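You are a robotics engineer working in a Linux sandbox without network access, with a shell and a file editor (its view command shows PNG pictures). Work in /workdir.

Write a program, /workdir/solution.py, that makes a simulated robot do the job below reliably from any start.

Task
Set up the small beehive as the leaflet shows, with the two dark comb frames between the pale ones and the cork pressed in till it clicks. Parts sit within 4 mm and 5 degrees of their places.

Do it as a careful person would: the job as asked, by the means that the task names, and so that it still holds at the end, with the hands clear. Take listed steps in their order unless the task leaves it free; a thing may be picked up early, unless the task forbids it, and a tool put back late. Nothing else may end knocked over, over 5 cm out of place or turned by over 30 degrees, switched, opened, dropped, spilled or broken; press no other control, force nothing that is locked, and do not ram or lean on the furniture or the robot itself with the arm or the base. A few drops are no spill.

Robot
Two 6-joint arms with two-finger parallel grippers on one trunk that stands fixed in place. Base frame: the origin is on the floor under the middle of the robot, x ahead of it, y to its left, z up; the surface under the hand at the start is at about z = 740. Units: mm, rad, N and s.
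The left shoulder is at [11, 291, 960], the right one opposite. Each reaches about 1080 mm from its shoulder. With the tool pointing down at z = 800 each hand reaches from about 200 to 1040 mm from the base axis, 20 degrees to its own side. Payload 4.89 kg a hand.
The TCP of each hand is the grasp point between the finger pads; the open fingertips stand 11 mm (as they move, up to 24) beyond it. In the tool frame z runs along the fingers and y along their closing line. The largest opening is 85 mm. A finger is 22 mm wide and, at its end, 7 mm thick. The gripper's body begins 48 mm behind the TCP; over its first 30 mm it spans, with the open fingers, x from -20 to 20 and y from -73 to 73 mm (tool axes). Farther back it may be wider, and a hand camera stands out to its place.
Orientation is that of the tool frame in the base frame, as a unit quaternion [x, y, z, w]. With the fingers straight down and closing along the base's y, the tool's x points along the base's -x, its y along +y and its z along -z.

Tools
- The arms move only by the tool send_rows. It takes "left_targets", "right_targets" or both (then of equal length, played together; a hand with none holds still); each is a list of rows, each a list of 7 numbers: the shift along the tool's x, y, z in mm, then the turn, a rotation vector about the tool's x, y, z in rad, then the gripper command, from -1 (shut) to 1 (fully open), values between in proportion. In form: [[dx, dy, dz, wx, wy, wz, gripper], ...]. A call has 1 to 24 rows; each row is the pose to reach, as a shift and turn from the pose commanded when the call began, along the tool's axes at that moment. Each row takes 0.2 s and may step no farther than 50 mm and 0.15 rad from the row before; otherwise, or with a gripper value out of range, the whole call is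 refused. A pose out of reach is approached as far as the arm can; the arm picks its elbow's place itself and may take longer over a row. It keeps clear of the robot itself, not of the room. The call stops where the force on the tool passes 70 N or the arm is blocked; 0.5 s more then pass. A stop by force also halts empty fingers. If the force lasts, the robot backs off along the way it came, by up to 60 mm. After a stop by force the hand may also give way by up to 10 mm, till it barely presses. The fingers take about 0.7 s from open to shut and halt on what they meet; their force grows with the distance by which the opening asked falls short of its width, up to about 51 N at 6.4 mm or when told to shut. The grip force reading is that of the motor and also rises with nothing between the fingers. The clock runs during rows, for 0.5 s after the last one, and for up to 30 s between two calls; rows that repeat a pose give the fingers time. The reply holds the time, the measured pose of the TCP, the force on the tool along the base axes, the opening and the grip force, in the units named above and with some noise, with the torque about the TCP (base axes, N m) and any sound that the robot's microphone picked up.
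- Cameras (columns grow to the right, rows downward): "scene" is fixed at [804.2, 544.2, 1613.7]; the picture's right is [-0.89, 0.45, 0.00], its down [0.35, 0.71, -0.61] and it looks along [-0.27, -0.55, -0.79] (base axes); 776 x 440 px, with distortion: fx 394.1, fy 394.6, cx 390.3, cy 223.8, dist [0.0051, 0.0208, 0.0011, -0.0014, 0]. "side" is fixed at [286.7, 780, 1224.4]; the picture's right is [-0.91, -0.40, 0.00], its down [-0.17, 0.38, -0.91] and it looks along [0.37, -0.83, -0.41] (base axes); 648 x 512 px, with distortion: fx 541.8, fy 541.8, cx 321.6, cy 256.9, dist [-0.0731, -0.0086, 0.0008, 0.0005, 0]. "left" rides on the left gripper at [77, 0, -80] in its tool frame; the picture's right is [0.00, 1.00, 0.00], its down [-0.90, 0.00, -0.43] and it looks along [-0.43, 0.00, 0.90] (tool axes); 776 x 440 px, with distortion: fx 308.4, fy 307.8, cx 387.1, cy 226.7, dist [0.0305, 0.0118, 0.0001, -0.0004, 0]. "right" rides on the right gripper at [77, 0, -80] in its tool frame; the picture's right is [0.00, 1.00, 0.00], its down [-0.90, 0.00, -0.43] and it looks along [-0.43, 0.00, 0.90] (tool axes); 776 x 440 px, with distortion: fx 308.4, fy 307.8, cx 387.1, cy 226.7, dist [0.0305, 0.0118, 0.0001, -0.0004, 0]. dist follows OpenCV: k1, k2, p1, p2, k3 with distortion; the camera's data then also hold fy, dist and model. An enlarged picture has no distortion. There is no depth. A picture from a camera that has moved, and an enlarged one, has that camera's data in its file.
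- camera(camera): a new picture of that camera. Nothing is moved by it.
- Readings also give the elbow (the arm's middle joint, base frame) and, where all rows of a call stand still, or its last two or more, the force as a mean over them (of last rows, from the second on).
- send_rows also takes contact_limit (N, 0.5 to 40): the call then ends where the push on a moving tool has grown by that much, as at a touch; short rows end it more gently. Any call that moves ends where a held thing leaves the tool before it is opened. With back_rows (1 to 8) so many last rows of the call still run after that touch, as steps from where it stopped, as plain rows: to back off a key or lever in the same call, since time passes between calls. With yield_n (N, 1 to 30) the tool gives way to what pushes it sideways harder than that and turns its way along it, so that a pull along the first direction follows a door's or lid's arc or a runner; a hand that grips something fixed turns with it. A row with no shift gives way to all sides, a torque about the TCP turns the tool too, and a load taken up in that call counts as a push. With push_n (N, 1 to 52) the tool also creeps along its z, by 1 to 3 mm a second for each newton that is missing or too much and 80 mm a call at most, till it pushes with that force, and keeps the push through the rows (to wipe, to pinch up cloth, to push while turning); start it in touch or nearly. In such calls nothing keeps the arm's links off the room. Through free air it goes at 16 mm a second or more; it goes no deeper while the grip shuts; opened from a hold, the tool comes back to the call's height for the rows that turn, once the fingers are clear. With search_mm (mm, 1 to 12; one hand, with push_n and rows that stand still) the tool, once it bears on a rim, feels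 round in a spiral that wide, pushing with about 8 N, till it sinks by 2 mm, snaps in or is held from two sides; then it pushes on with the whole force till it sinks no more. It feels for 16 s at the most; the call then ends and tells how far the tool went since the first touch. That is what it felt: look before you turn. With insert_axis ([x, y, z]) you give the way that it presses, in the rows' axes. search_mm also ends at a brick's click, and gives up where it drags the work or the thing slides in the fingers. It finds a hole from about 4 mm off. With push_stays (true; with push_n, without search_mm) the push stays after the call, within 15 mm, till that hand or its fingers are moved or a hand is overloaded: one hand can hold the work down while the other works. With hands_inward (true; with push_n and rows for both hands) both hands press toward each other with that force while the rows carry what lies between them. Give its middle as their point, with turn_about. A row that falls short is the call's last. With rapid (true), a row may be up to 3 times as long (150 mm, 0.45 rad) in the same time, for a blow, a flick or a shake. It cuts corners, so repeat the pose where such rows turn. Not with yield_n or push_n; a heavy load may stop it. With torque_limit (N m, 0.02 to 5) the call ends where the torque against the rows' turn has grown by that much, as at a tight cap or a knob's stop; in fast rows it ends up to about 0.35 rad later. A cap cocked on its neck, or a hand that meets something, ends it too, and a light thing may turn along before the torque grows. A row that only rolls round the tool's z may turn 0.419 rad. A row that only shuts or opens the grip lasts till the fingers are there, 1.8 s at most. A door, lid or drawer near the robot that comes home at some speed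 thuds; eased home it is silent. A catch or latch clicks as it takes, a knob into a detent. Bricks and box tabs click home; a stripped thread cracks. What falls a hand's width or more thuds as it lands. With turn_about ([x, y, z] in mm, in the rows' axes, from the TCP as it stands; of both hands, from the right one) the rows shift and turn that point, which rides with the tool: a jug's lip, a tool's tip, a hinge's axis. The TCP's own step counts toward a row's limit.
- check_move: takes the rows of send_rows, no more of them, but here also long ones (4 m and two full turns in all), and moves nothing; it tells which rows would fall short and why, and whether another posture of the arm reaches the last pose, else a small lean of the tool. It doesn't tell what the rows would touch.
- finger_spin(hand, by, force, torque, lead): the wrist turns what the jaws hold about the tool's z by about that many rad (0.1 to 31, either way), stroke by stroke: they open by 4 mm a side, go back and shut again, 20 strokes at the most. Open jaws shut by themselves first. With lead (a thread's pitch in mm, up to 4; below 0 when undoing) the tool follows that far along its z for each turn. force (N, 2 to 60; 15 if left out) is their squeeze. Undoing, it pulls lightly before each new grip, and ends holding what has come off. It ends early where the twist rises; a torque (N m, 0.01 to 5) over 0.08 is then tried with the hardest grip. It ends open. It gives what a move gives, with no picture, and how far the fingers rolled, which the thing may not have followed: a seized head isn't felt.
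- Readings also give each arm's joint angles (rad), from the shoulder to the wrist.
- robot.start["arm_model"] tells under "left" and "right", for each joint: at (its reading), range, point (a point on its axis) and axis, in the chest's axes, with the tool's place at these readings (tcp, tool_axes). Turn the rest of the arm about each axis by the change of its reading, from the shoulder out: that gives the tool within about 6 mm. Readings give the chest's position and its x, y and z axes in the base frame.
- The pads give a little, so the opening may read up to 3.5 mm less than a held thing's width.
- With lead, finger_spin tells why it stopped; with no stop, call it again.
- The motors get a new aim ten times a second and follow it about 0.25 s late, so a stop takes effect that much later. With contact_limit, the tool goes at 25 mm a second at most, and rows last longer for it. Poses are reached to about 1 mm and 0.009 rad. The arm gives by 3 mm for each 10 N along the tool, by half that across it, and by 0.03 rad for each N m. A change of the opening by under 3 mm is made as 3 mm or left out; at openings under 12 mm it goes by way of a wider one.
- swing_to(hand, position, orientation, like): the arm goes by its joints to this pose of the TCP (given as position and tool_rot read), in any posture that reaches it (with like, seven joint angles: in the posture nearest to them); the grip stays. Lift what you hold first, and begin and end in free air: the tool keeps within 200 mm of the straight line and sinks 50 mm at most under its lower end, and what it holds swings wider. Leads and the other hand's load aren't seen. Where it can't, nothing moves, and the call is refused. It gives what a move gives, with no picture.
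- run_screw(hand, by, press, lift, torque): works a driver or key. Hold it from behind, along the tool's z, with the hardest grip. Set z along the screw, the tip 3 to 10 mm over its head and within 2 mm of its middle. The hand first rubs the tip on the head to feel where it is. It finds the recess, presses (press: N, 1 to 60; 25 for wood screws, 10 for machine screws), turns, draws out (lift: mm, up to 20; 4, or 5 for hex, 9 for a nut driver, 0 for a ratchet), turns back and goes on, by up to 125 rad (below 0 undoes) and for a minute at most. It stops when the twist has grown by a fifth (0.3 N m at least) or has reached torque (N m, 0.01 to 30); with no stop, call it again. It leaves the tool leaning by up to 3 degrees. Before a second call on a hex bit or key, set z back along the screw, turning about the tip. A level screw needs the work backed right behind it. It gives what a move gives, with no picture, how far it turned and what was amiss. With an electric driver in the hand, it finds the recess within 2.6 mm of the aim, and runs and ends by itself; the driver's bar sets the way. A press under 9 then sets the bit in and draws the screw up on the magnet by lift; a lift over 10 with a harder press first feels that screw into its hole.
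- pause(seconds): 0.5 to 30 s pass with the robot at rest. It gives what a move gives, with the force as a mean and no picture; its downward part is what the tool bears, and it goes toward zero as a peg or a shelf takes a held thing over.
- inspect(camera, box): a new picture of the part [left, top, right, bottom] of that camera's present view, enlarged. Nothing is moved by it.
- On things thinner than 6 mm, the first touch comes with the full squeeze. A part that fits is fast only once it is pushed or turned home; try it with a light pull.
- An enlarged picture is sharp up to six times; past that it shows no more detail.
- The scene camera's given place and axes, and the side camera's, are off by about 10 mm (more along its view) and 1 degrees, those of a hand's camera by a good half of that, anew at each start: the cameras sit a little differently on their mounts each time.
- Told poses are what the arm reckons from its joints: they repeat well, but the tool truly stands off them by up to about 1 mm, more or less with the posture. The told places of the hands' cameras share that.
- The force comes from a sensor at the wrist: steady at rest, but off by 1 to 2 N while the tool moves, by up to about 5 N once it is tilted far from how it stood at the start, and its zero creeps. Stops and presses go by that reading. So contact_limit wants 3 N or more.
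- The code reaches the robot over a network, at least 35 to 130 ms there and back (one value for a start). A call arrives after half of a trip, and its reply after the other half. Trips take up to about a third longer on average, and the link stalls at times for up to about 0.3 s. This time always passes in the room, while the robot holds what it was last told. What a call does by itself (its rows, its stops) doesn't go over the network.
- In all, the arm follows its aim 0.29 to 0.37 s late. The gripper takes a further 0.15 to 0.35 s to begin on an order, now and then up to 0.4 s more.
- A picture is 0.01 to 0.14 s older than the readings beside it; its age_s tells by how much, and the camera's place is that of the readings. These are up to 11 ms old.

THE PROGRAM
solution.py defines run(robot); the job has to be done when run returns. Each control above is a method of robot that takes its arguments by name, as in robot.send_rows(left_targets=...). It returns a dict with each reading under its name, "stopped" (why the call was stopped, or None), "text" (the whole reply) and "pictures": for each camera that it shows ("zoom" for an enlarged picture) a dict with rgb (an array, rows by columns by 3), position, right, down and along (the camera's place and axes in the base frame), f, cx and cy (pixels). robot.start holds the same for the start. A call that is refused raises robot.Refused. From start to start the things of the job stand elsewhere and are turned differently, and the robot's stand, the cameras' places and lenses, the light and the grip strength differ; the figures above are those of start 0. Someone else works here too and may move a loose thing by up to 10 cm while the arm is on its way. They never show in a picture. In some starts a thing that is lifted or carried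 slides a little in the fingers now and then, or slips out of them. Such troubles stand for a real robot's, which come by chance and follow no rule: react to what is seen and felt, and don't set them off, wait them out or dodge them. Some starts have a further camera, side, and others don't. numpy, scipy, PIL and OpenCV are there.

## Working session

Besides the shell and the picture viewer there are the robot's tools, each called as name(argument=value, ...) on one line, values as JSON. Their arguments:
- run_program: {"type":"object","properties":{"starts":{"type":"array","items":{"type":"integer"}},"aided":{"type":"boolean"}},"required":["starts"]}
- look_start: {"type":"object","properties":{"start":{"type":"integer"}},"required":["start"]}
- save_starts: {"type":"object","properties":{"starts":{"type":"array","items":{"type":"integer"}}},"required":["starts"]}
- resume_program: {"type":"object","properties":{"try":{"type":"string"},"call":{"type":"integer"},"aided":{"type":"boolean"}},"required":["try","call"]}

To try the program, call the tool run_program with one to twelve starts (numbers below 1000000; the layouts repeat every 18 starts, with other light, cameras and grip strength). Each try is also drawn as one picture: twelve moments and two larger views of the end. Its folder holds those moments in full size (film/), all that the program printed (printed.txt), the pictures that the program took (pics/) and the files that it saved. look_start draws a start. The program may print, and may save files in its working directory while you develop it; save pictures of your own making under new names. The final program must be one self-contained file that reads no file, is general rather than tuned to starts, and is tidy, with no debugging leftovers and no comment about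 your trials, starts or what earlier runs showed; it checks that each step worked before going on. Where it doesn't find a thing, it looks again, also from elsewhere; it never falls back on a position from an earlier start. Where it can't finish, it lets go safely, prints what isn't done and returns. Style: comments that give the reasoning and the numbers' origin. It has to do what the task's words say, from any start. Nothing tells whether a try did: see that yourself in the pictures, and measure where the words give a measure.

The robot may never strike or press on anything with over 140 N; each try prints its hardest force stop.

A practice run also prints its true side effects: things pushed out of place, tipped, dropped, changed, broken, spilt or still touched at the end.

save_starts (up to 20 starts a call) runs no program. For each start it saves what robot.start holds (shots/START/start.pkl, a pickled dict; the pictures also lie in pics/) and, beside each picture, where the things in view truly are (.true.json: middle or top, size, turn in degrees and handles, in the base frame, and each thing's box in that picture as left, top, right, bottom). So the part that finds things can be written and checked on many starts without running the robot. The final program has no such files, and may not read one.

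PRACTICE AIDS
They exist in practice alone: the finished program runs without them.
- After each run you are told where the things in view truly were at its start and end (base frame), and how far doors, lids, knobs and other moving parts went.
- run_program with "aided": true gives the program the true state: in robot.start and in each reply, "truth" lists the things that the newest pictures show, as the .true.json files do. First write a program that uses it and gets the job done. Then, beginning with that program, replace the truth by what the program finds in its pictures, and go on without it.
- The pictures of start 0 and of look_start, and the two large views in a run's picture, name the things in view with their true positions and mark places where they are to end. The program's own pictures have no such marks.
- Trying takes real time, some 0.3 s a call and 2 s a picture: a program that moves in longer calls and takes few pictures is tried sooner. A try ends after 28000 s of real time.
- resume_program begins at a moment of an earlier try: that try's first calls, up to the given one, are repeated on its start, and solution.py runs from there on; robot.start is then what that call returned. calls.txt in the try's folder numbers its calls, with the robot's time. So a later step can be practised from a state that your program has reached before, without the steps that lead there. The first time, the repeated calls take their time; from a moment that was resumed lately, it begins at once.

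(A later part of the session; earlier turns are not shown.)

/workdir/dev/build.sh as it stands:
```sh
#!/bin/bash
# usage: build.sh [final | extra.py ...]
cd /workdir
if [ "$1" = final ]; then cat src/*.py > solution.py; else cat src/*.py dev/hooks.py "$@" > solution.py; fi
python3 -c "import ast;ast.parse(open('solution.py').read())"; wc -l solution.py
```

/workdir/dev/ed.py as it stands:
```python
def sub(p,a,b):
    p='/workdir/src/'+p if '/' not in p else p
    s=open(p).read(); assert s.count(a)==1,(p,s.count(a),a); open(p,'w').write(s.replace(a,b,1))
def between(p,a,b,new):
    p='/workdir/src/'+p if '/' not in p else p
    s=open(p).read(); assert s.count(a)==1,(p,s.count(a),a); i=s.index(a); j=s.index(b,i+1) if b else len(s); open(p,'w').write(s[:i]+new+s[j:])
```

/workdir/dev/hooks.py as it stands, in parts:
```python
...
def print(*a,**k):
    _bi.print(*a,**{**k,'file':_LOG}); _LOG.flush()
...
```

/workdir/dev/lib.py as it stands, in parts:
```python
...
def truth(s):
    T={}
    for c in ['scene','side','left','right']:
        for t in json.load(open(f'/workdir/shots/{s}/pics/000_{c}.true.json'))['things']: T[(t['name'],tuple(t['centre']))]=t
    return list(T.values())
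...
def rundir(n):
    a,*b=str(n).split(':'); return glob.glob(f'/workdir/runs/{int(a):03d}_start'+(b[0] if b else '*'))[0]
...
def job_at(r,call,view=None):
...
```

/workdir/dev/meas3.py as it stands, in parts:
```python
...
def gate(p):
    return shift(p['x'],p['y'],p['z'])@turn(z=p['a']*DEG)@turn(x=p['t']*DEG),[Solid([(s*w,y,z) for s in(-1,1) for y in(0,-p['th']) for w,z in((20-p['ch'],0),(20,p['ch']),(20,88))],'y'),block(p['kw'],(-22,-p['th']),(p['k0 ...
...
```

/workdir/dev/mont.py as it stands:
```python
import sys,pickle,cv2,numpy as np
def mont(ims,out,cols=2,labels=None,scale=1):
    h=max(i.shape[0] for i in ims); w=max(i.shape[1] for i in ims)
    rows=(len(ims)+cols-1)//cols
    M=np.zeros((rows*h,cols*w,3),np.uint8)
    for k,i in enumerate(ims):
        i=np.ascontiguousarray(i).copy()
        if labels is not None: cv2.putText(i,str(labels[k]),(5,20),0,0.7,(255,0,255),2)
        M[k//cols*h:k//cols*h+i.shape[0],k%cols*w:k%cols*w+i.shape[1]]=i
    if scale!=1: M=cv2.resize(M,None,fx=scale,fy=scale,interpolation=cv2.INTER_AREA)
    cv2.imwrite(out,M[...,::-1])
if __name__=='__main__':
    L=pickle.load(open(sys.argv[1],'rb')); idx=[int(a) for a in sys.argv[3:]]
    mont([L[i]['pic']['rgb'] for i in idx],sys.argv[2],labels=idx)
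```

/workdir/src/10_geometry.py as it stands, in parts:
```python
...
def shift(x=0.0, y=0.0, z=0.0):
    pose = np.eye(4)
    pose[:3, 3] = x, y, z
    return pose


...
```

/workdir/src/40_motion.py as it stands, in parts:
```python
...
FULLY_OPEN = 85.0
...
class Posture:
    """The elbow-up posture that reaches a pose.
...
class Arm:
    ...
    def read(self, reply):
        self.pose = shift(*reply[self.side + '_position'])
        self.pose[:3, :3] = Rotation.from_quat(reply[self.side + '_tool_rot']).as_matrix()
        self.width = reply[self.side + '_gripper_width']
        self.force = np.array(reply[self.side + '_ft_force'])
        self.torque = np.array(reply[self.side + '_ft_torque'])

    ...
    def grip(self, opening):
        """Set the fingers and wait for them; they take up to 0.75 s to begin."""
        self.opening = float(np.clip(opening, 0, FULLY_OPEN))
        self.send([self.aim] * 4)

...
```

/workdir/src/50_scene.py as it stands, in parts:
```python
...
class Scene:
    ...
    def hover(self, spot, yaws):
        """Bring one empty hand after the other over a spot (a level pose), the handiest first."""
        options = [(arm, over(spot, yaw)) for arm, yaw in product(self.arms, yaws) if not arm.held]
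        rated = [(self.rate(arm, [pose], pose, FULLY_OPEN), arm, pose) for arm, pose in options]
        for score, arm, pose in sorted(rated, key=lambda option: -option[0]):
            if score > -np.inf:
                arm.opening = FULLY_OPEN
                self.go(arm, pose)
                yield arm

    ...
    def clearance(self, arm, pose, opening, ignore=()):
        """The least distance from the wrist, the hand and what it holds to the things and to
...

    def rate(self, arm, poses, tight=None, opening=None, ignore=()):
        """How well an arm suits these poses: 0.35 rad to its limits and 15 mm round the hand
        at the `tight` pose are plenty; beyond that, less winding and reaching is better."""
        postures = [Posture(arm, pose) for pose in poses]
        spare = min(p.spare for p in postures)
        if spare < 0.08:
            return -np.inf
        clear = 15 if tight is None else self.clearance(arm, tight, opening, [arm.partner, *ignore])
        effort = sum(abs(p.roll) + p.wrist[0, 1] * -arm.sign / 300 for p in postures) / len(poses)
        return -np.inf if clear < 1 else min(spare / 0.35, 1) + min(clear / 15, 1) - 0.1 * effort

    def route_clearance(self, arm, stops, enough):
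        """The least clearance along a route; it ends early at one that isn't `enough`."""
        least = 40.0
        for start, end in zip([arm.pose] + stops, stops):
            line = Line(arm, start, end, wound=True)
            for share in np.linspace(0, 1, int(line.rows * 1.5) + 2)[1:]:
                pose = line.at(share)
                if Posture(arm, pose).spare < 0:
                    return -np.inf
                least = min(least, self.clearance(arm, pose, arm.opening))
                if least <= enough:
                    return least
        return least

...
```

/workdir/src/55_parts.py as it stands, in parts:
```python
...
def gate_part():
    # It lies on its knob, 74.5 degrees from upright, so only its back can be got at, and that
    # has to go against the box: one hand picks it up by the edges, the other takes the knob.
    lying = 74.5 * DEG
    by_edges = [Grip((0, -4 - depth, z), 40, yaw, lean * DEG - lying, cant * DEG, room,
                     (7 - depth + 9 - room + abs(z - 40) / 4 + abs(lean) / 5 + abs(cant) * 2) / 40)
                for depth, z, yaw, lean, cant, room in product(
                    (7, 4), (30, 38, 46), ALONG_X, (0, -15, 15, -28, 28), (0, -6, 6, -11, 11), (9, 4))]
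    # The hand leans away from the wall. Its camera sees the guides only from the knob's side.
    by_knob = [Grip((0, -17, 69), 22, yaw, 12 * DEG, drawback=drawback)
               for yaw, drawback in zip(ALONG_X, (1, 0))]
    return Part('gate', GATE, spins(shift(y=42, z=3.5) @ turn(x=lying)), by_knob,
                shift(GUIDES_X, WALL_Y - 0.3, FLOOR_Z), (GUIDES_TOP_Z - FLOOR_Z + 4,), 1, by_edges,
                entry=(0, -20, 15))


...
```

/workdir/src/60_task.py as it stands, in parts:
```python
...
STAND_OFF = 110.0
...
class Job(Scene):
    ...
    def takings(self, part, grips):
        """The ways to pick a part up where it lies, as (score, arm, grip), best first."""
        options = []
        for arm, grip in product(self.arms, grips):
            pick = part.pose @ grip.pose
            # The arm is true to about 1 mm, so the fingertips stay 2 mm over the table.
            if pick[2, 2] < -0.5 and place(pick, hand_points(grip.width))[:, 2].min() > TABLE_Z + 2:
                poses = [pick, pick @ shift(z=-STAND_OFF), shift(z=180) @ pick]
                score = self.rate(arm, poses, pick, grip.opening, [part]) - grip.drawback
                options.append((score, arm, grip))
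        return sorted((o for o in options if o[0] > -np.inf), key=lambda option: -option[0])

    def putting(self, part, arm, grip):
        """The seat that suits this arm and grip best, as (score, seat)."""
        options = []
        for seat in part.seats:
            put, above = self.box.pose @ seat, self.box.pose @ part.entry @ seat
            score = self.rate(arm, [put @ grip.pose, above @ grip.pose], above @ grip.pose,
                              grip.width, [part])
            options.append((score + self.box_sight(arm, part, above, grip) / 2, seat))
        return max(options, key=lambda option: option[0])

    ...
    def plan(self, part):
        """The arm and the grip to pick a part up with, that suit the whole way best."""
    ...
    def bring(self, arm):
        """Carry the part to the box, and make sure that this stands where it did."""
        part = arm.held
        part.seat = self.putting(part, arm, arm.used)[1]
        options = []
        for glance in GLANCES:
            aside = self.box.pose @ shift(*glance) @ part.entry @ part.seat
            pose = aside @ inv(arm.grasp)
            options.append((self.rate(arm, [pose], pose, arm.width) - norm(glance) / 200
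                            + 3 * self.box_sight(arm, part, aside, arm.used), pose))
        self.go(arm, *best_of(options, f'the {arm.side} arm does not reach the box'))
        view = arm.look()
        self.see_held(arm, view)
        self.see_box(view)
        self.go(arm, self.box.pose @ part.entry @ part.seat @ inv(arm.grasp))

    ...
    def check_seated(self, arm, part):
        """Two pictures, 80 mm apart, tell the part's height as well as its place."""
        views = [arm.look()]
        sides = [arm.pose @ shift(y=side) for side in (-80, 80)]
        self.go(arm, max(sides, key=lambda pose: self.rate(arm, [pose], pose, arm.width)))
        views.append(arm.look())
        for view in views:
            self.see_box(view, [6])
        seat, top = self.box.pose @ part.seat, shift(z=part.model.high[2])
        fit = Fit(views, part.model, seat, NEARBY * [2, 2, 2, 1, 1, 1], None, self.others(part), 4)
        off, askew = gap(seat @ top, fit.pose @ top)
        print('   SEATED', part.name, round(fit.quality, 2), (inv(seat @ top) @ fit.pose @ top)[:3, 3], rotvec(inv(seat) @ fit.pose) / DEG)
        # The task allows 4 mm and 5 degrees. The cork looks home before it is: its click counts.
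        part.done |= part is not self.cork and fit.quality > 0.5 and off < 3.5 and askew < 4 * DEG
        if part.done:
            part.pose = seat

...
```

View /workdir/runs/015_start15/pics/000_left.png

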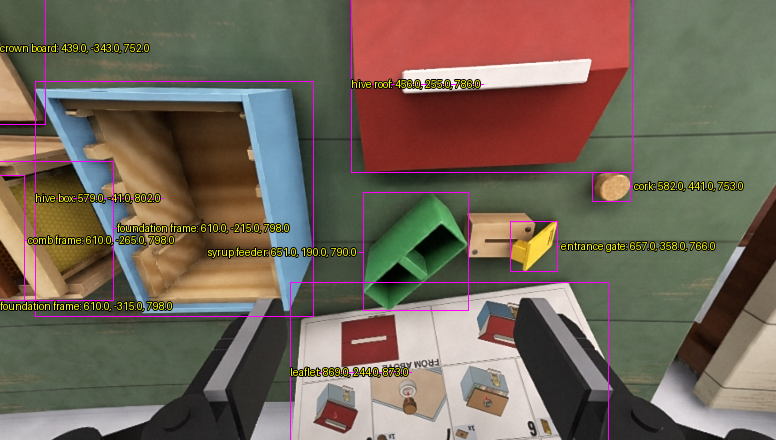

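```bash
cd /workdir && python3 - <<'E'
exec(open('dev/lib.py').read())
for s in range(18):
    T={t['name']:t for t in truth(s)}
    g=T['entrance gate']; b=T['hive box']; r=T['hive roof']
    print(s,'gate',g['centre'],g['yaw'],g['tilt'],'box',b['centre'][:2],b['yaw'],'roof',r['centre'][:2],r['yaw'],[ (n,t['tilt']) for n,t in T.items() if t['tilt'] and n!='entrance gate'])
E
```

```text
0 gate [638.0, 137.0, 744.0] 178.0 75 box [564.0, -111.0] -110.0 roof [495.0, 225.0] -90.0 []
1 gate [618.0, 450.0, 744.0] -142.0 75 box [553.0, -60.0] 110.0 roof [507.0, 219.0] -91.0 []
2 gate [870.0, -14.0, 744.0] -56.0 75 box [662.0, -6.0] 2.0 roof [610.0, 365.0] -94.0 []
3 gate [490.0, 200.0, 744.0] -174.0 75 box [481.0, -14.0] -96.0 roof [464.0, 374.0] 1.0 []
4 gate [849.0, 481.0, 744.0] -173.0 75 box [619.0, 36.0] 28.0 roof [627.0, 388.0] 83.0 []
5 gate [702.0, -95.0, 744.0] -54.0 75 box [476.0, -71.0] -129.0 roof [521.0, 226.0] -85.0 []
6 gate [456.0, 117.0, 744.0] -165.0 75 box [561.0, -39.0] 180.0 roof [527.0, 354.0] -8.0 []
7 gate [473.0, 476.0, 744.0] 139.0 75 box [714.0, -70.0] 10.0 roof [519.0, 279.0] -96.0 []
8 gate [641.0, 534.0, 744.0] 51.0 75 box [662.0, -22.0] -94.0 roof [567.0, 285.0] -89.0 []
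9 gate [472.0, 371.0, 744.0] 56.0 75 box [475.0, -125.0] -154.0 roof [404.0, 182.0] -86.0 []
10 gate [646.0, 402.0, 744.0] 102.0 75 box [546.0, 60.0] 110.0 roof [452.0, 337.0] -5.0 []
11 gate [688.0, 17.0, 744.0] -13.0 75 box [476.0, -115.0] -22.0 roof [462.0, 180.0] -95.0 []
12 gate [651.0, 203.0, 744.0] 3.0 75 box [494.0, -53.0] -105.0 roof [492.0, 251.0] 95.0 []
13 gate [568.0, 76.0, 744.0] -90.0 75 box [554.0, -93.0] 84.0 roof [558.0, 262.0] -93.0 []
14 gate [716.0, 193.0, 744.0] -175.0 75 box [566.0, 28.0] -91.0 roof [560.0, 290.0] -90.0 []
15 gate [657.0, 358.0, 766.0] 1.0 45 box [579.0, -41.0] 0.0 roof [456.0, 255.0] -88.0 []
16 gate [836.0, -56.0, 744.0] -174.0 75 box [606.0, -92.0] -89.0 roof [554.0, 198.0] -93.0 []
17 gate [684.0, 92.0, 744.0] 12.0 75 box [486.0, -97.0] 15.0 roof [460.0, 226.0] -90.0 []
```

```bash
cd /workdir && cat > /tmp/e5.py <<'E'
exec(open('dev/ed.py').read())
f='src/55_parts.py'
sub(f,"(0, -15, 15, -28, 28), (0, -6, 6, -11, 11), (9, 4))]","(0, -15, 15, -26, 26), (0, -3, 3, -8, 8), (9, 3))]")
f='src/50_scene.py'
between(f,"    def rate(","    def route_clearance",'''    def rate(self, arm, poses, opening=None, ignore=()):
        """How well an arm suits these poses: 0.35 rad to its limits are plenty, and so are 15 mm
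        round the hand, if its `opening` is given; beyond that, less winding and reaching is better."""
        postures = [Posture(arm, pose) for pose in poses]
        spare, clear = min(p.spare for p in postures), 15
        if spare < 0.08:
            return -np.inf
        for pose in poses if opening is not None else ():
            clear = min(clear, self.clearance(arm, pose, opening, [arm.partner, *ignore]))
            if clear < 1:
                return -np.inf
        effort = sum(abs(p.roll) + p.wrist[0, 1] * -arm.sign / 200 for p in postures) / len(poses)
        return min(spare / 0.35, 1) + clear / 15 - 0.1 * effort

''')
sub(f,"self.rate(arm, [pose], pose, FULLY_OPEN)","self.rate(arm, [pose], FULLY_OPEN)")
f='src/60_task.py'
sub(f,"""                poses = [pick, pick @ shift(z=-STAND_OFF), shift(z=180) @ pick]
                score = self.rate(arm, poses, pick, grip.opening, [part]) - grip.drawback
""","""                poses = [pick @ shift(z=-back) for back in (0, 20, 50, STAND_OFF)]
                poses += [shift(z=up) @ pick for up in (40, 180)]
                score = self.rate(arm, poses, grip.opening, [part]) - grip.drawback
""")
sub(f,"""            score = self.rate(arm, [put @ grip.pose, above @ grip.pose], above @ grip.pose,
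                              grip.width, [part])
""","""            score = min(self.rate(arm, [put @ grip.pose]),
                        self.rate(arm, [above @ grip.pose], grip.width, [part]))
""")
sub(f,"self.rate(arm, [pose], pose, arm.width) - norm","self.rate(arm, [pose], arm.width) - norm")
sub(f,"key=lambda pose: self.rate(arm, [pose], pose, arm.width)","key=lambda pose: self.rate(arm, [pose], arm.width)")
E
python3 /tmp/e5.py; cat > dev/t11.py <<'E'
exec(open('/workdir/dev/lib.py').read())
import os
c=sorted(int(f[5:8]) for f in os.listdir(rundir('14:13')) if f.startswith('state'))
J=job_at('14:13',c[-1]); t0=time.time()
tk=J.takings(J.gate,J.gate.first_grips); print(len(tk),time.time()-t0)
arm,g=J.plan(J.gate); pick=J.gate.pose@g.pose; print(arm.side,g.drawback,g.opening,pick,J.clearance(arm,pick,g.opening,[J.gate,arm.partner]),time.time()-t0)
E
python3 dev/t11.py; dev/build.sh
```

```text
12 1.7036700248718262
right 0.4625 46 [[ -0.97  -0.01  -0.26 578.51]
 [ -0.     1.    -0.05  75.23]
 [  0.26  -0.05  -0.96 768.75]
 [  0.     0.     0.     1.  ]] 2.4838122698221383 3.1519360542297363
1682 solution.py
```

```bash
cd /workdir && ls && wc -l src/* && cat dev/build.sh && cat src/00_head* src/10_geometry* src/20_models*
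```

```text
dev
pics
runs
shots
solution.py
src
start0
   21 src/00_head.py
  139 src/10_geometry.py
  139 src/20_models.py
  309 src/30_vision.py
  191 src/40_motion.py
  267 src/50_scene.py
   88 src/55_parts.py
  419 src/60_task.py
 1573 total
#!/bin/bash
# usage: build.sh [final | extra.py ...]
cd /workdir
if [ "$1" = final ]; then cat src/*.py > solution.py; else cat src/*.py dev/hooks.py "$@" > solution.py; fi
python3 -c "import ast;ast.parse(open('solution.py').read())"; wc -l solution.py
"""Set up the small beehive as its leaflet shows.

The order is the leaflet's: the pale frames into the outer notches, the dark ones between them,
the feeder into its bay, the gate down its guides, the crown board, the cork, the roof.

The parts fit with about 1 mm of play, while the hand cameras are told only to about 6 mm. So
each hand first calibrates its camera on the hive box. From then on every place comes from
fitting a model of the part to the edges in a fresh picture: before each grasp, in the fingers,
before each placing, and once more after letting go.
"""

from copy import copy
from functools import lru_cache
from itertools import chain, islice, permutations, product

import cv2
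import numpy as np
from numpy.linalg import inv, norm
from scipy.spatial import ConvexHull
from scipy.spatial.transform import Rotation

# ---------------------------------------------------------------------------
# Geometry. A pose is a 4 x 4 matrix; lengths are in mm, angles in rad.
# ---------------------------------------------------------------------------

DEG = np.pi / 180
UP = np.array([0.0, 0.0, 1.0])


def shift(x=0.0, y=0.0, z=0.0):
    pose = np.eye(4)
    pose[:3, 3] = x, y, z
    return pose


def turn(x=0.0, y=0.0, z=0.0):
    """The pose that turns by this rotation vector."""
    pose = np.eye(4)
    pose[:3, :3] = cv2.Rodrigues(np.array([x, y, z], float))[0]
    return pose


def rotvec(pose):
    return Rotation.from_matrix(pose[:3, :3]).as_rotvec()


def place(pose, points):
    return np.asarray(points, float) @ pose[:3, :3].T + pose[:3, 3]


def heading(pose):
    return np.arctan2(pose[1, 0], pose[0, 0])


def gap(a, b):
    """How far two poses lie apart: (mm, rad)."""
    between = inv(a) @ b
    return norm(between[:3, 3]), norm(rotvec(between))


class Solid:
    """A convex piece of one colour. Its edges are used for fitting only if it is `traced`."""

    def __init__(self, corners, colour=None, traced=True):
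        self.corners = np.array(corners, float)
        self.colour, self.traced = colour, traced and colour is not None
        hull = ConvexHull(self.corners)
        self.planes = np.unique(hull.equations.round(5), axis=0)
        self.edges = []
        for i, others in enumerate(hull.neighbors):
            for j in others[others > i]:
                normals = hull.equations[[i, j], :3]
                if normals[0] @ normals[1] < 0.9999:
                    ends = np.intersect1d(hull.simplices[i], hull.simplices[j])
                    self.edges.append((*self.corners[ends], *normals))

    def distance(self, points):
        """Signed distance: exact before a face, a little short before an edge."""
        return (points @ self.planes[:, :3].T + self.planes[:, 3]).max(-1)

    def hides(self, points, eye):
        """Which of the points lie behind this piece for the eye."""
        outside = points @ self.planes[:, :3].T + self.planes[:, 3] + 0.05
        rate = (eye - points) @ self.planes[:, :3].T
        crossing = -outside / np.where(abs(rate) < 1e-9, 1e-9, rate)
        enter = np.where(rate < 0, crossing, 0).max(1).clip(0)
        leave = np.where(rate >= 0, crossing, 1).min(1).clip(None, 1)
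        return enter < leave


def block(xs, ys, zs, colour=None, traced=True):
    """A cuboid; a single number stands for that half size about zero."""
    spans = [(-s, s) if np.isscalar(s) else s for s in (xs, ys, zs)]
    return Solid(list(product(*spans)), colour, traced)


def rounded(xs, ys, zs, radius, colour):
    """A cuboid with rounded edges."""
    ball = np.array([d / norm(d) for d in np.array(list(product((-1, 0, 1), repeat=3))) if d.any()])
    core = np.array(list(product(*[(low + radius, high - radius) for low, high in (xs, ys, zs)])))
    return Solid((core[:, None] + radius * ball).reshape(-1, 3), colour)


def lathed(profile, colour=None, traced=True):
    """A round piece about the z axis, through these (radius, z)."""
    angles = np.arange(32) * np.pi / 16
    return Solid([(r * np.cos(a), r * np.sin(a), z) for a in angles for r, z in profile],
                 colour, traced)


def drum(radius, zs, colour=None, traced=True):
    return lathed([(radius, z) for z in zs], colour, traced)


class Model:
    """A rigid thing made of convex pieces, with points spread along its edges.

    A short edge gets up to `least` points, so that a bar's ends count beside its long sides.
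    `decals` are thin pieces that stand for holes and openings when the thing is drawn.
    """

    def __init__(self, solids, spacing, decals=(), least=1):
        self.solids, self.decals = solids, list(decals)
        self.corners = np.vstack([s.corners for s in solids])
        self.low, self.high = self.corners.min(0), self.corners.max(0)
        self.middle = (self.low + self.high) / 2
        self.radius = norm(self.corners - self.middle, axis=1).max()
        rows, colours = [], []
        for solid in solids + self.decals:
            for a, b, n1, n2 in solid.edges if solid.traced else ():
                count = max(int(norm(b - a) / spacing), min(least, int(norm(b - a) / 1.2) + 1))
                for t in (np.arange(count) + 0.5) / count:
                    rows.append((a + t * (b - a), (b - a) / norm(b - a), n1, n2))
                    colours.append(solid.colour)
        rows = np.array(rows).reshape(-1, 4, 3)
        # Where another piece carries on flush with a face, there is no edge to be seen.
        points, n1, n2 = rows[:, 0], rows[:, 2], rows[:, 3]
        real = ((self.distance(points + 0.3 * n1 - 0.1 * n2) > 0)
                & (self.distance(points + 0.3 * n2 - 0.1 * n1) > 0))
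        self.points, self.tangents, self.n1, self.n2 = rows[real].transpose(1, 0, 2)
        self.colours = np.array(colours)[real]

    def distance(self, points):
        return np.min([s.distance(points) for s in self.solids], axis=0)

    def hides(self, points, eye):
        return np.any([s.hides(points, eye) for s in self.solids], axis=0)

    def visible(self, eye):
        """(edge points in sight, which of them lie on the outline of their piece)."""
        sight = (eye - self.points) / norm(eye - self.points, axis=1, keepdims=True)
        facing1, facing2 = (self.n1 * sight).sum(1), (self.n2 * sight).sum(1)
        outline = (facing1 > 0) != (facing2 > 0)
        # Beside a face seen at a grazing angle, a crease can't be told from the outline.
        crease = (np.minimum(facing1, facing2) > 0.2) & ((self.n1 * self.n2).sum(1) < 0.9)
        index = np.flatnonzero(outline | crease)
        index = index[~self.hides(self.points[index], eye)]
        return index, outline[index]


# ---------------------------------------------------------------------------
# The things. Sizes were measured by triangulation in hand camera pictures. Each thing's
# origin is under its middle, z up. Pieces are listed from the bottom up, as they are drawn.
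# ---------------------------------------------------------------------------

TABLE_Z = 740.0

# Hive box: x runs toward the feeder bay, the entrance is on the -y side.
RIM_Z, LEDGE_Z, NOTCH_Z, FLOOR_Z = 124.0, 116.0, 100.0, 12.0
NOTCH_X = (-79.0, -43.0, -7.0, 29.0)
BAY_X, GUIDES_X, WALL_Y, GUIDES_TOP_Z = 74.0, -43.0, -79.0, 70.0


def box_model():
    pieces = [block((-83, -3), (-105, WALL_Y), (0, FLOOR_Z), 'white')]
    for xs in ((-71, -59), (-27, -15)):
        pieces.append(block(xs, (-87.5, -84), (FLOOR_Z, GUIDES_TOP_Z), 'white'))
    for xs in ((-71, -63.5), (-22.5, -15)):
        pieces.append(block(xs, (-84, WALL_Y), (FLOOR_Z, GUIDES_TOP_Z), 'white', False))
    for side in (-1, 1):
        pieces.append(block(111, sorted((73 * side, 79 * side)), (0, RIM_Z), 'blue'))
        pieces.append(block(sorted((105 * side, 111 * side)), 73, (0, RIM_Z), 'blue'))
        pieces.append(block(sorted((97 * side, 105 * side)), 73, (0, LEDGE_Z)))
        pieces.append(block(97, sorted((65 * side, 73 * side)), (0, NOTCH_Z)))
    opening = block(105, 73, (RIM_Z - 0.1, RIM_Z), 'other', False)
    return Model(pieces, 6, [opening])


def frame_model(colour):
    """A 22 x 144 x 12 top bar along y, with the comb's 80 mm hanging under it."""
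    pieces = [block(8, 62, (0, 80), 'other', False), block(11, 72, (80, 92), colour)]
    return Model(pieces, 3, least=16)


def feeder_model():
    """An open 44 x 127 x 100 trough with a 12 mm bar across it. Its 3 mm walls are rounded
    above and below, draw in by 1.4 mm toward the foot, and meet in corners of 4 mm radius."""
    arc = [(np.cos(a), np.sin(a)) for a in np.linspace(0, np.pi / 2, 5)]
    section = [(-4.5, 0)] + [(2.5 * c - 3.9, 2.5 - 2.5 * s) for c, s in arc]
    section += [(side * (1.1 + c / 2) - 1.6, 99.5 + s / 2) for c, s in arc for side in (-1, 1)]
    pieces = [block(19, 60, (0, 3), 'green', False), block(19, 6, (60, 99), 'green')]
    for side in (-1, 1):
        walls = [[(side * (22 + out), y, z) for out, z in section for y in (-59.5, 59.5)],
                 [(x, side * (63.5 + out), z) for out, z in section for x in (-18, 18)]]
        walls += [[(side * (18 + out + 4 * c), end * (59.5 + out + 4 * s), z) for c, s in arc
                   for out, z in ((-1.4, 1), (0, 99))] for end in (-1, 1)]
        for corners in walls:
            wall = Solid(corners, 'green')
            # Only its long, rounded edges are real; the others are where it joins the next.
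            wall.edges = [(a, b, n1, n2) for a, b, n1, n2 in wall.edges
                          if norm(b - a) > 30 and n1 @ n2 > 0.85]
            pieces.append(wall)
    return Model(pieces, 3)


def gate_model():
    """A 40 x 4 x 88 plate, its back at y = 0, with a knob at the top and two air slits."""
    plate = Solid([(side * x, y, z) for side in (-1, 1) for y in (-4, 0)
                   for x, z in ((17, 0), (20, 3), (20, 88))], 'yellow')
    slits = [block(12, (-4, 0), (z - 2, z + 2), 'other', False) for z in (10, 17)]
    return Model([rounded((-11, 11), (-22.3, -2), (68.5, 88), 2, 'yellow'), plate], 2, slits)


def roof_model():
    slopes = [Solid([(x, side * y, z - depth) for x in (-125, 125) for depth in (0, 3)
                     for y, z in ((0, 71), (97, 25.5))], 'red') for side in (-1, 1)]
    skirt = Solid([(x, y, z) for x in (-119, 119)
                   for y, z in ((-87, 0), (87, 0), (-87, 26), (87, 26), (0, 67))], 'white')
    return Model([skirt, *slopes, block(80, 9, (67, 92), 'white')], 5, least=14)


def leaflet_model():
    """The card leans back from its lower edge, which is its x axis. Only its foot is searched
    for, as its top is seen against the white wall or not at all."""
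    foot, rest = (Solid([(x, 190 * t + dy, 265 * t) for x in (-210, 210) for dy in (0, 2)
                         for t in span], colour, colour == 'white')
                  for span, colour in (((0, 0.15), 'white'), ((0.15, 1), 'any')))
    card = Model([rest, foot], 8)
    card.middle = foot.corners.mean(0)
    return card


BOX = box_model()
PALE_FRAME, DARK_FRAME = frame_model('wood'), frame_model('brown')
FEEDER, GATE, ROOF = feeder_model(), gate_model(), roof_model()
BOARD = Model([block(104, 72, (0, 8), 'wood'), drum(22, (8, 24), 'white')], 4,
              [drum(13.4, (23.9, 24), 'other', False)])
CORK = Model([lathed([(12.5, 0), (13, 2), (13, 12.5)], 'wood'),
              lathed([(17, 12.5), (17, 24), (15.3, 26)], 'wood')], 2)
STAND = Model([block(25, 40, (0, 35), 'wood')], 4, [block(2.5, 21, (34.9, 35), 'other', False)])
# The rack's x runs across the frames; they hang 12 mm above the table.
RACK = Model([block(118, 84, (0, 6)), block(96, (-80, -64), (0, 102)),
              block(96, (64, 80), (0, 102))], 10)
RACK_HANG_Z, RACK_PITCH = 12.0, 50.0
LEAFLET = leaflet_model()


def fingertips(opening):
    """How far the fingertips stand beyond the TCP: 11 mm when open and 24 when shut, as
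    the fingers swing on 57.5 mm links that stand 37 mm out when open."""
    return 11 + np.sqrt(57.5 ** 2 - (37 - (85 - opening) / 2) ** 2) - 44


@lru_cache(maxsize=None)
def hand_model(opening):
    """The gripper in its tool frame, at an opening in whole mm, without the camera."""
    half, tip = opening / 2, fingertips(opening)
    pieces = [block(30, 43, (-100, -62)), drum(42, (-200, -100))]
    for side in (-1, 1):
        finger = [(half, tip), (half + 7, tip), (half + 12, tip - 14), (half + 13, tip - 38),
                  (half, tip - 38)]
        knuckle = [(half + 2, tip - 24), (half + 9, tip - 24), (half + 30, tip - 47),
                   (half + 31, tip - 55), (half + 5, tip - 50)]
        links = [(half + 6, tip - 48), (half + 31, tip - 55), (62 + opening / 12, -88), (8, -80)]
        for outline, width in ((finger, 11), (knuckle, 14), (links, 20)):
            pieces.append(Solid([(x, side * y, z) for x in (-width, width) for y, z in outline]))
    return Model(pieces, 10)


CAMERA_BODY = block((40, 108), 28, (-122, -68))


@lru_cache(maxsize=None)
def whole_hand(opening):
    """The gripper with its camera, for reckoning clearances."""
    return Model(hand_model(opening).solids + [CAMERA_BODY], 10)


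@lru_cache(maxsize=None)
def hand_points(opening):
    return surface_points(whole_hand(opening).solids)


def surface_points(solids, spacing=12):
    points = np.vstack([np.linspace(a, b, int(norm(b - a) / spacing) + 2)
                        for solid in solids for a, b, _, _ in solid.edges])
    return points[np.unique((points / 4).round(), axis=0, return_index=True)[1]]
```

```bash
cd /workdir && cat src/30_vision* 
```

```text
# ---------------------------------------------------------------------------
# Vision: colours give the rough place of a thing, its edges the exact one.
# ---------------------------------------------------------------------------

# Ranges of log(R/G), log(B/G) and log(brightness), each less that of the green table top,
# which takes out a camera's colour cast and gain. The second green is the feeder where it
# mirrors wood, the second yellow the gate in a glare.
COLOURS = {
    'blue': [((-0.45, 0.07), (0.22, 0.70), (-1.0, 2.0))],
    'red': [((0.80, 3.00), (-0.20, 0.70), (-1.0, 2.0))],
    'green': [((-2.00, -0.24), (-1.20, -0.05), (-1.3, 2.0)),
              ((-0.24, 0.05), (-0.60, -0.22), (-0.6, 0.6))],
    'yellow': [((0.08, 0.54), (-3.00, -0.50), (-0.6, 2.0)),
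               ((0.08, 0.32), (-0.50, -0.16), (0.5, 2.0))],
    'wood': [((0.18, 0.52), (-0.45, 0.10), (-0.25, 2.0))],
    'brown': [((0.50, 0.88), (-0.42, 0.06), (-0.7, 0.65))],
    'white': [((0.03, 0.28), (0.11, 0.34), (0.25, 2.0))],
    'table': [((-0.09, 0.09), (-0.09, 0.09), (-0.6, 0.6))],
}


def log_colours(rgb):
    logs = np.log(cv2.GaussianBlur(rgb.astype(np.float32), (0, 0), 0.9) + 4)
    return np.dstack([logs[..., 0] - logs[..., 1], logs[..., 2] - logs[..., 1], logs.max(2)])


def table_colour(rgb):
    """The table's colour in a wide view: the median of all that is dull green."""
    logs = log_colours(rgb)
    green = cv2.inRange(logs, (-0.5, -0.55, np.log(40)), (-0.03, -0.05, 6)) > 0
    return np.median(logs[green], axis=0) if green.any() else np.array([-0.15, -0.24, 4.6])


class View:
    """An undistorted picture. `mount` corrects the told place of its camera; `near` lists
    the grippers that block its sight, as (model, pose)."""

    def __init__(self, picture, mount, table, near=()):
        self.told = shift(*picture['position'])
        axes = np.array([picture['right'], picture['down'], picture['along']]).T
        self.told[:3, :3] = Rotation.from_matrix(axes).as_matrix()
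        self.pose = self.told @ mount
        self.f, self.centre = picture['f'], np.array([picture['cx'], picture['cy']])
        self.near = list(near)
        rgb = picture['rgb']
        self.size = np.array(rgb.shape[1::-1])
        smooth = cv2.GaussianBlur(rgb.astype(np.float32) / 255, (0, 0), 0.8)
        self.lab = cv2.cvtColor(smooth, cv2.COLOR_RGB2Lab)
        self.logs = log_colours(rgb) - table.astype(np.float32)
        self.masks = {}

    @property
    def eye(self):
        return self.pose[:3, 3]

    def mask(self, colour):
        if colour not in self.masks:
            inside = [cv2.inRange(self.logs, *zip(*ranges)) for ranges in COLOURS[colour]]
            self.masks[colour] = np.any(inside, axis=0).astype(np.float32)
        return self.masks[colour]

    def project(self, points, pose=None):
        pose = self.pose if pose is None else pose
        local = (points - pose[:3, 3]) @ pose[:3, :3]
        return local[..., :2] / np.maximum(local[..., 2:], 5) * self.f + self.centre

    def onto_level(self, pixels, z):
        """The points at height z that these pixels show."""
        rays = np.c_[(pixels - self.centre) / self.f, np.ones(len(pixels))] @ self.pose[:3, :3].T
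        return self.eye + rays * ((z - self.eye[2]) / np.minimum(rays[:, 2], -0.05))[:, None]

    def shows(self, model, pose, others):
        """(the model's edge points that are in the picture and not hidden, which of them lie on
        its outline, how many points its whole outline has)."""
        index, outline = model.visible(place(inv(pose), self.eye))
        points = place(pose, model.points[index])
        pixels = self.project(points)
        keep = ((pixels > 5) & (pixels < self.size - 6)).all(1)
        for other, at in [*self.near, *others]:
            back = inv(at)
            keep[keep] = ~other.hides(place(back, points[keep]), place(back, self.eye))
        return index[keep], outline[keep], int(outline.sum())

    def open_sight(self):
        """1 where no gripper is in the way."""
        free = np.ones(self.size[::-1], np.uint8)
        for model, pose in self.near:
            for solid in model.solids:
                corners = place(pose, solid.corners)
                if ((corners - self.eye) @ self.pose[:3, 2]).min() > 5:
                    paint(free, self.project(corners), 0)
        return cv2.erode(free, np.ones((7, 7), np.uint8)).astype(np.float32)


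def paint(image, pixels, value):
    outline = cv2.convexHull((pixels.clip(-2e4, 2e4) * 16).astype(np.int32))
    cv2.fillConvexPoly(image, outline, value, shift=4)


def sample(image, pixels):
    pixels = pixels.astype(np.float32)
    return cv2.remap(image, pixels[..., 0], pixels[..., 1], cv2.INTER_LINEAR,
                     borderMode=cv2.BORDER_REPLICATE)


class Edges:
    """The picture's edges that lie within `reach` pixels of a model's, as drawn at `pose`.

    A rough search takes only outlines that have the right colour inside and another outside.
    """

    def __init__(self, view, model, pose, reach, others=(), rough=False):
        self.view = view
        index, outline, self.whole = view.shows(model, pose, others)
        if rough:
            index, outline = index[outline], outline[outline]
        points = place(pose, model.points[index])
        pixels = view.project(points)
        self.expected = int(outline.sum())
        if not len(index):
            self.points, self.outline, self.colours = points, outline, model.colours[index]
            self.pixels = self.normals = pixels
            return

        along = view.project(points + model.tangents[index] @ pose[:3, :3].T * 0.1) - pixels
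        along /= norm(along, axis=1, keepdims=True) + 1e-12
        across = along[:, ::-1] * [-1, 1]
        outward = (model.n1 + model.n2)[index] @ pose[:3, :3].T
        outward = view.project(points + outward * 0.1) - pixels
        across *= np.where((across * outward).sum(1) < 0, -1, 1)[:, None]

        steps = np.arange(-reach - 1, reach + 1.01, 0.5)
        lines = pixels[:, None] + steps[:, None] * across[:, None]
        profile = np.mean([sample(view.lab, lines + k * along[:, None]) for k in (-2, 0, 2)], 0)
        contrast = norm(profile[:, 2:] - profile[:, :-2], axis=2)
        steps, lines = steps[2:-2], lines[:, 2:-2]
        before, peak, after = contrast[:, :-2], contrast[:, 1:-1], contrast[:, 2:]
        inside, outside = np.zeros_like(peak), np.zeros_like(peak)
        for colour in set(model.colours[index]):
            own = model.colours[index] == colour
            mask, step = view.mask(colour), across[own][:, None]
            inside[own] = np.maximum(sample(mask, lines[own] - 1.5 * step),
                                     sample(mask, lines[own] - 3.5 * step))
            outside[own] = sample(mask, lines[own] + 3.5 * step)
        # 1.5 Lab units per pixel is well above the cameras' grain after the smoothing.
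        merit = np.sqrt(peak) * ((peak > before) & (peak >= after) & (peak > 1.5) & (inside > 0.4))
        merit *= np.exp(-(steps / reach) ** 2) * (1 - outside if rough else 1)
        rows, best = np.arange(len(index)), merit.argmax(1)
        a, b, c = before[rows, best], peak[rows, best], after[rows, best]
        offset = steps[best] + 0.25 * (a - c) / np.minimum(a - 2 * b + c, -1e-6)
        found = merit[rows, best] > 0.3
        self.points, self.outline = model.points[index][found], outline[found]
        self.colours, self.normals = model.colours[index][found], across[found]
        self.pixels = pixels[found] + offset[found, None] * self.normals

    def misfit(self, pose, camera=None):
        drawn = self.view.project(place(pose, self.points), camera)
        return ((drawn - self.pixels) * self.normals).sum(1)


def solve(misfit, start, sigma, scale):
    """Robust Gauss-Newton for pixel misfits, with a prior of `sigma` about zero.

    Neighbouring edge points err alike, so all of them count as 40 at most, of 0.3 px each.
    """
    x = np.array(start, float)
    for _ in range(4):
        r = misfit(x)
        if not len(r):
            break
        slope = np.array([misfit(x + step) - r for step in np.diag(sigma) * 1e-4]).T * 1e4
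        weight = min(1, 40 / len(r)) / 0.3 ** 2 / (1 + (r / scale) ** 2)
        normal = slope.T @ (slope * weight[:, None]) + np.eye(len(x))
        x -= sigma * np.linalg.solve(normal, slope.T @ (weight * r) + x / sigma)
    return x


def motion(x):
    return shift(*x[:3]) @ turn(*x[3:])


# How freely a fit may move a thing (mm and rad). One that stands on the table keeps its
# height but for the arm's own error of about 1 mm.
STANDING = np.array([50, 50, 0.5, 0.002, 0.002, 0.5])
NEARBY = np.array([1.5, 1.5, 1.5, 0.02, 0.02, 0.02])
FREE = np.array([30, 30, 30, 0.3, 0.3, 0.3])


class Fit:
    """A model fitted to pictures, starting from a guess that is good to `reach` pixels.

    `sigma` holds along the axes of `about`; by default the base's, at the thing's middle.
    `support` is the number of outline points found, `quality` their share of those in sight,
    and `cover` their share of the whole outline.
    """

    def __init__(self, views, model, guess, sigma, about=None, others=(), reach=10):
        about = shift(*place(guess, model.middle)) if about is None else about
        local, x = inv(about) @ guess, np.zeros(6)
        stages = [(r, True) for r in (24, 16, 10, 6) if r <= reach] + [(4, False), (2.5, False)]
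        for radius, rough in stages:
            self.pose = about @ motion(x) @ local
            found = [Edges(view, model, self.pose, radius, others, rough) for view in views]
            x = solve(lambda x: np.concatenate([e.misfit(about @ motion(x) @ local) for e in found]),
                      x, sigma, radius / 4)
        self.pose = about @ motion(x) @ local
        self.edges = found
        self.support = sum(int((abs(e.misfit(self.pose))[e.outline] < 1.2).sum()) for e in found)
        self.quality = self.support / max(1, sum(e.expected for e in found))
        self.cover = self.support / max(1, sum(e.whole for e in found))


def colour_match(view, masks, model, pose, scale):
    """Slide the model, drawn in its colours at `pose`, over the reduced colour masks.

    Returns how much more of each colour lies inside its patch than in a band round it (1 at
    best), and the pose at that place.
    """
    pieces = [s for s in model.solids + model.decals if s.colour]
    drawn = [view.project(place(pose, s.corners)) * scale for s in pieces]
    extent = np.vstack([pixels for piece, pixels in zip(pieces, drawn) if piece.colour != 'any'])
    low = np.floor(extent.min(0)).astype(int) - 4
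    size = np.ceil(extent.max(0)).astype(int) + 5 - low
    if size.max() > 250:
        return -1, pose
    labels = np.zeros(size[::-1], np.uint8)
    names = ['other', 'any', *masks]
    for piece, pixels in zip(pieces, drawn):
        paint(labels, pixels - low, names.index(piece.colour))
    slack = int(size.max() * 0.3) + 2
    corner = low - slack
    total, weights = 0, 0
    for colour, mask in masks.items():
        patch = (labels == names.index(colour)).astype(np.float32)
        band = (cv2.dilate(patch, np.ones((7, 7), np.uint8)) - patch) * (labels != 1)
        if patch.any() and band.any():
            window = cv2.warpAffine(mask, np.float32([[1, 0, -corner[0]], [0, 1, -corner[1]]]),
                                    tuple(int(n) for n in size + 2 * slack))
            weight = patch.sum() ** 0.25
            template = patch / patch.sum() - band / band.sum()
            total = total + weight * cv2.matchTemplate(window, template, cv2.TM_CCORR)
            weights += weight
    if not weights:
        return -1, pose
    _, score, _, at = cv2.minMaxLoc(total / weights)
    middle = place(pose, model.middle)
    moved = view.onto_level(view.project(middle)[None] + (np.array(at) - slack) / scale, middle[2])
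    return score, shift(*(moved[0] - middle)) @ pose


def colour_search(view, model, attitudes, within, count=4):
    """Rough poses of the model in a picture, best first, as (score, pose).

    `attitudes` are its possible poses about the origin, `within` tells which places are allowed.
    """
    free = view.open_sight()
    colours = sorted({s.colour for s in model.solids + model.decals} & set(COLOURS))
    main = max(set(model.colours), key=list(model.colours).count)
    pixels = np.argwhere((view.mask(main) * free)[::2, ::2])[:, ::-1] * 2.0
    level = np.mean([place(a, model.middle)[2] for a in attitudes])
    points = view.onto_level(pixels, level)
    points = points[within(points)]
    if not len(points):
        return []
    # One seed for each cell, of the thing's own size, that shows enough of its main colour.
    _, cell, number = np.unique((points[:, :2] / (model.radius * 0.9)).round(), axis=0,
                                return_inverse=True, return_counts=True)
    matches, reduced = [], {}
    for k in np.argsort(-number)[:150]:
        seed = points[cell.ravel() == k].mean(0)
        radius = model.radius * view.f / max(50, (seed - view.eye) @ view.pose[:3, 2])
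        if 4 * number[k] < 0.05 * radius ** 2:
            continue
        scale = min(1, 2 ** (np.round(2 * np.log2(28 / radius)) / 2))
        if scale not in reduced:
            reduced[scale] = {c: cv2.resize(view.mask(c) * free, None, fx=scale, fy=scale,
                                            interpolation=cv2.INTER_AREA) for c in colours}
        for attitude in attitudes:
            offset = seed - place(attitude, model.middle)
            pose = shift(*offset[:2]) @ attitude
            matches.append((*colour_match(view, reduced[scale], model, pose, scale), scale))
    matches.sort(key=lambda m: -m[0])
    # The perspective changes with the place, so the best are drawn again where they landed.
    matches = [colour_match(view, reduced[scale], model, pose, scale)
               for _, pose, scale in matches[:12 * count]]
    best = []
    for score, pose in sorted(matches, key=lambda m: -m[0]):
        repeats = any(gap(pose, p)[0] < 15 and gap(pose, p)[1] < 12 * DEG for _, p in best)
        if score > 0.2 and not repeats and within(place(pose, model.middle)[None])[0]:
            best.append((score, pose))
    return best[:count]


def spins(rest=np.eye(4), through=360, step=12):
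    """A resting pose, turned about the vertical in steps, on the table."""
    return [shift(z=TABLE_Z) @ turn(z=a * DEG) @ rest for a in range(0, through, step)]


def table_top(view):
    """The part of the table that a picture shows, within the arms' reach, as a flat solid."""
    green = cv2.erode(view.mask('table'), np.ones((7, 7), np.uint8))
    points = view.onto_level(np.argwhere(green[::4, ::4])[:, ::-1] * 4.0, TABLE_Z)
    points = points[(points[:, 0] > 200) & (points[:, 0] < 1150) & (abs(points[:, 1]) < 800)]
    if len(points) < 100:
        return block((200, 1150), 800, 2000)
    outline = cv2.convexHull(points[:, :2].astype(np.float32))[:, 0]
    return Solid([(x, y, z) for x, y in outline for z in (0, 2000)])
```

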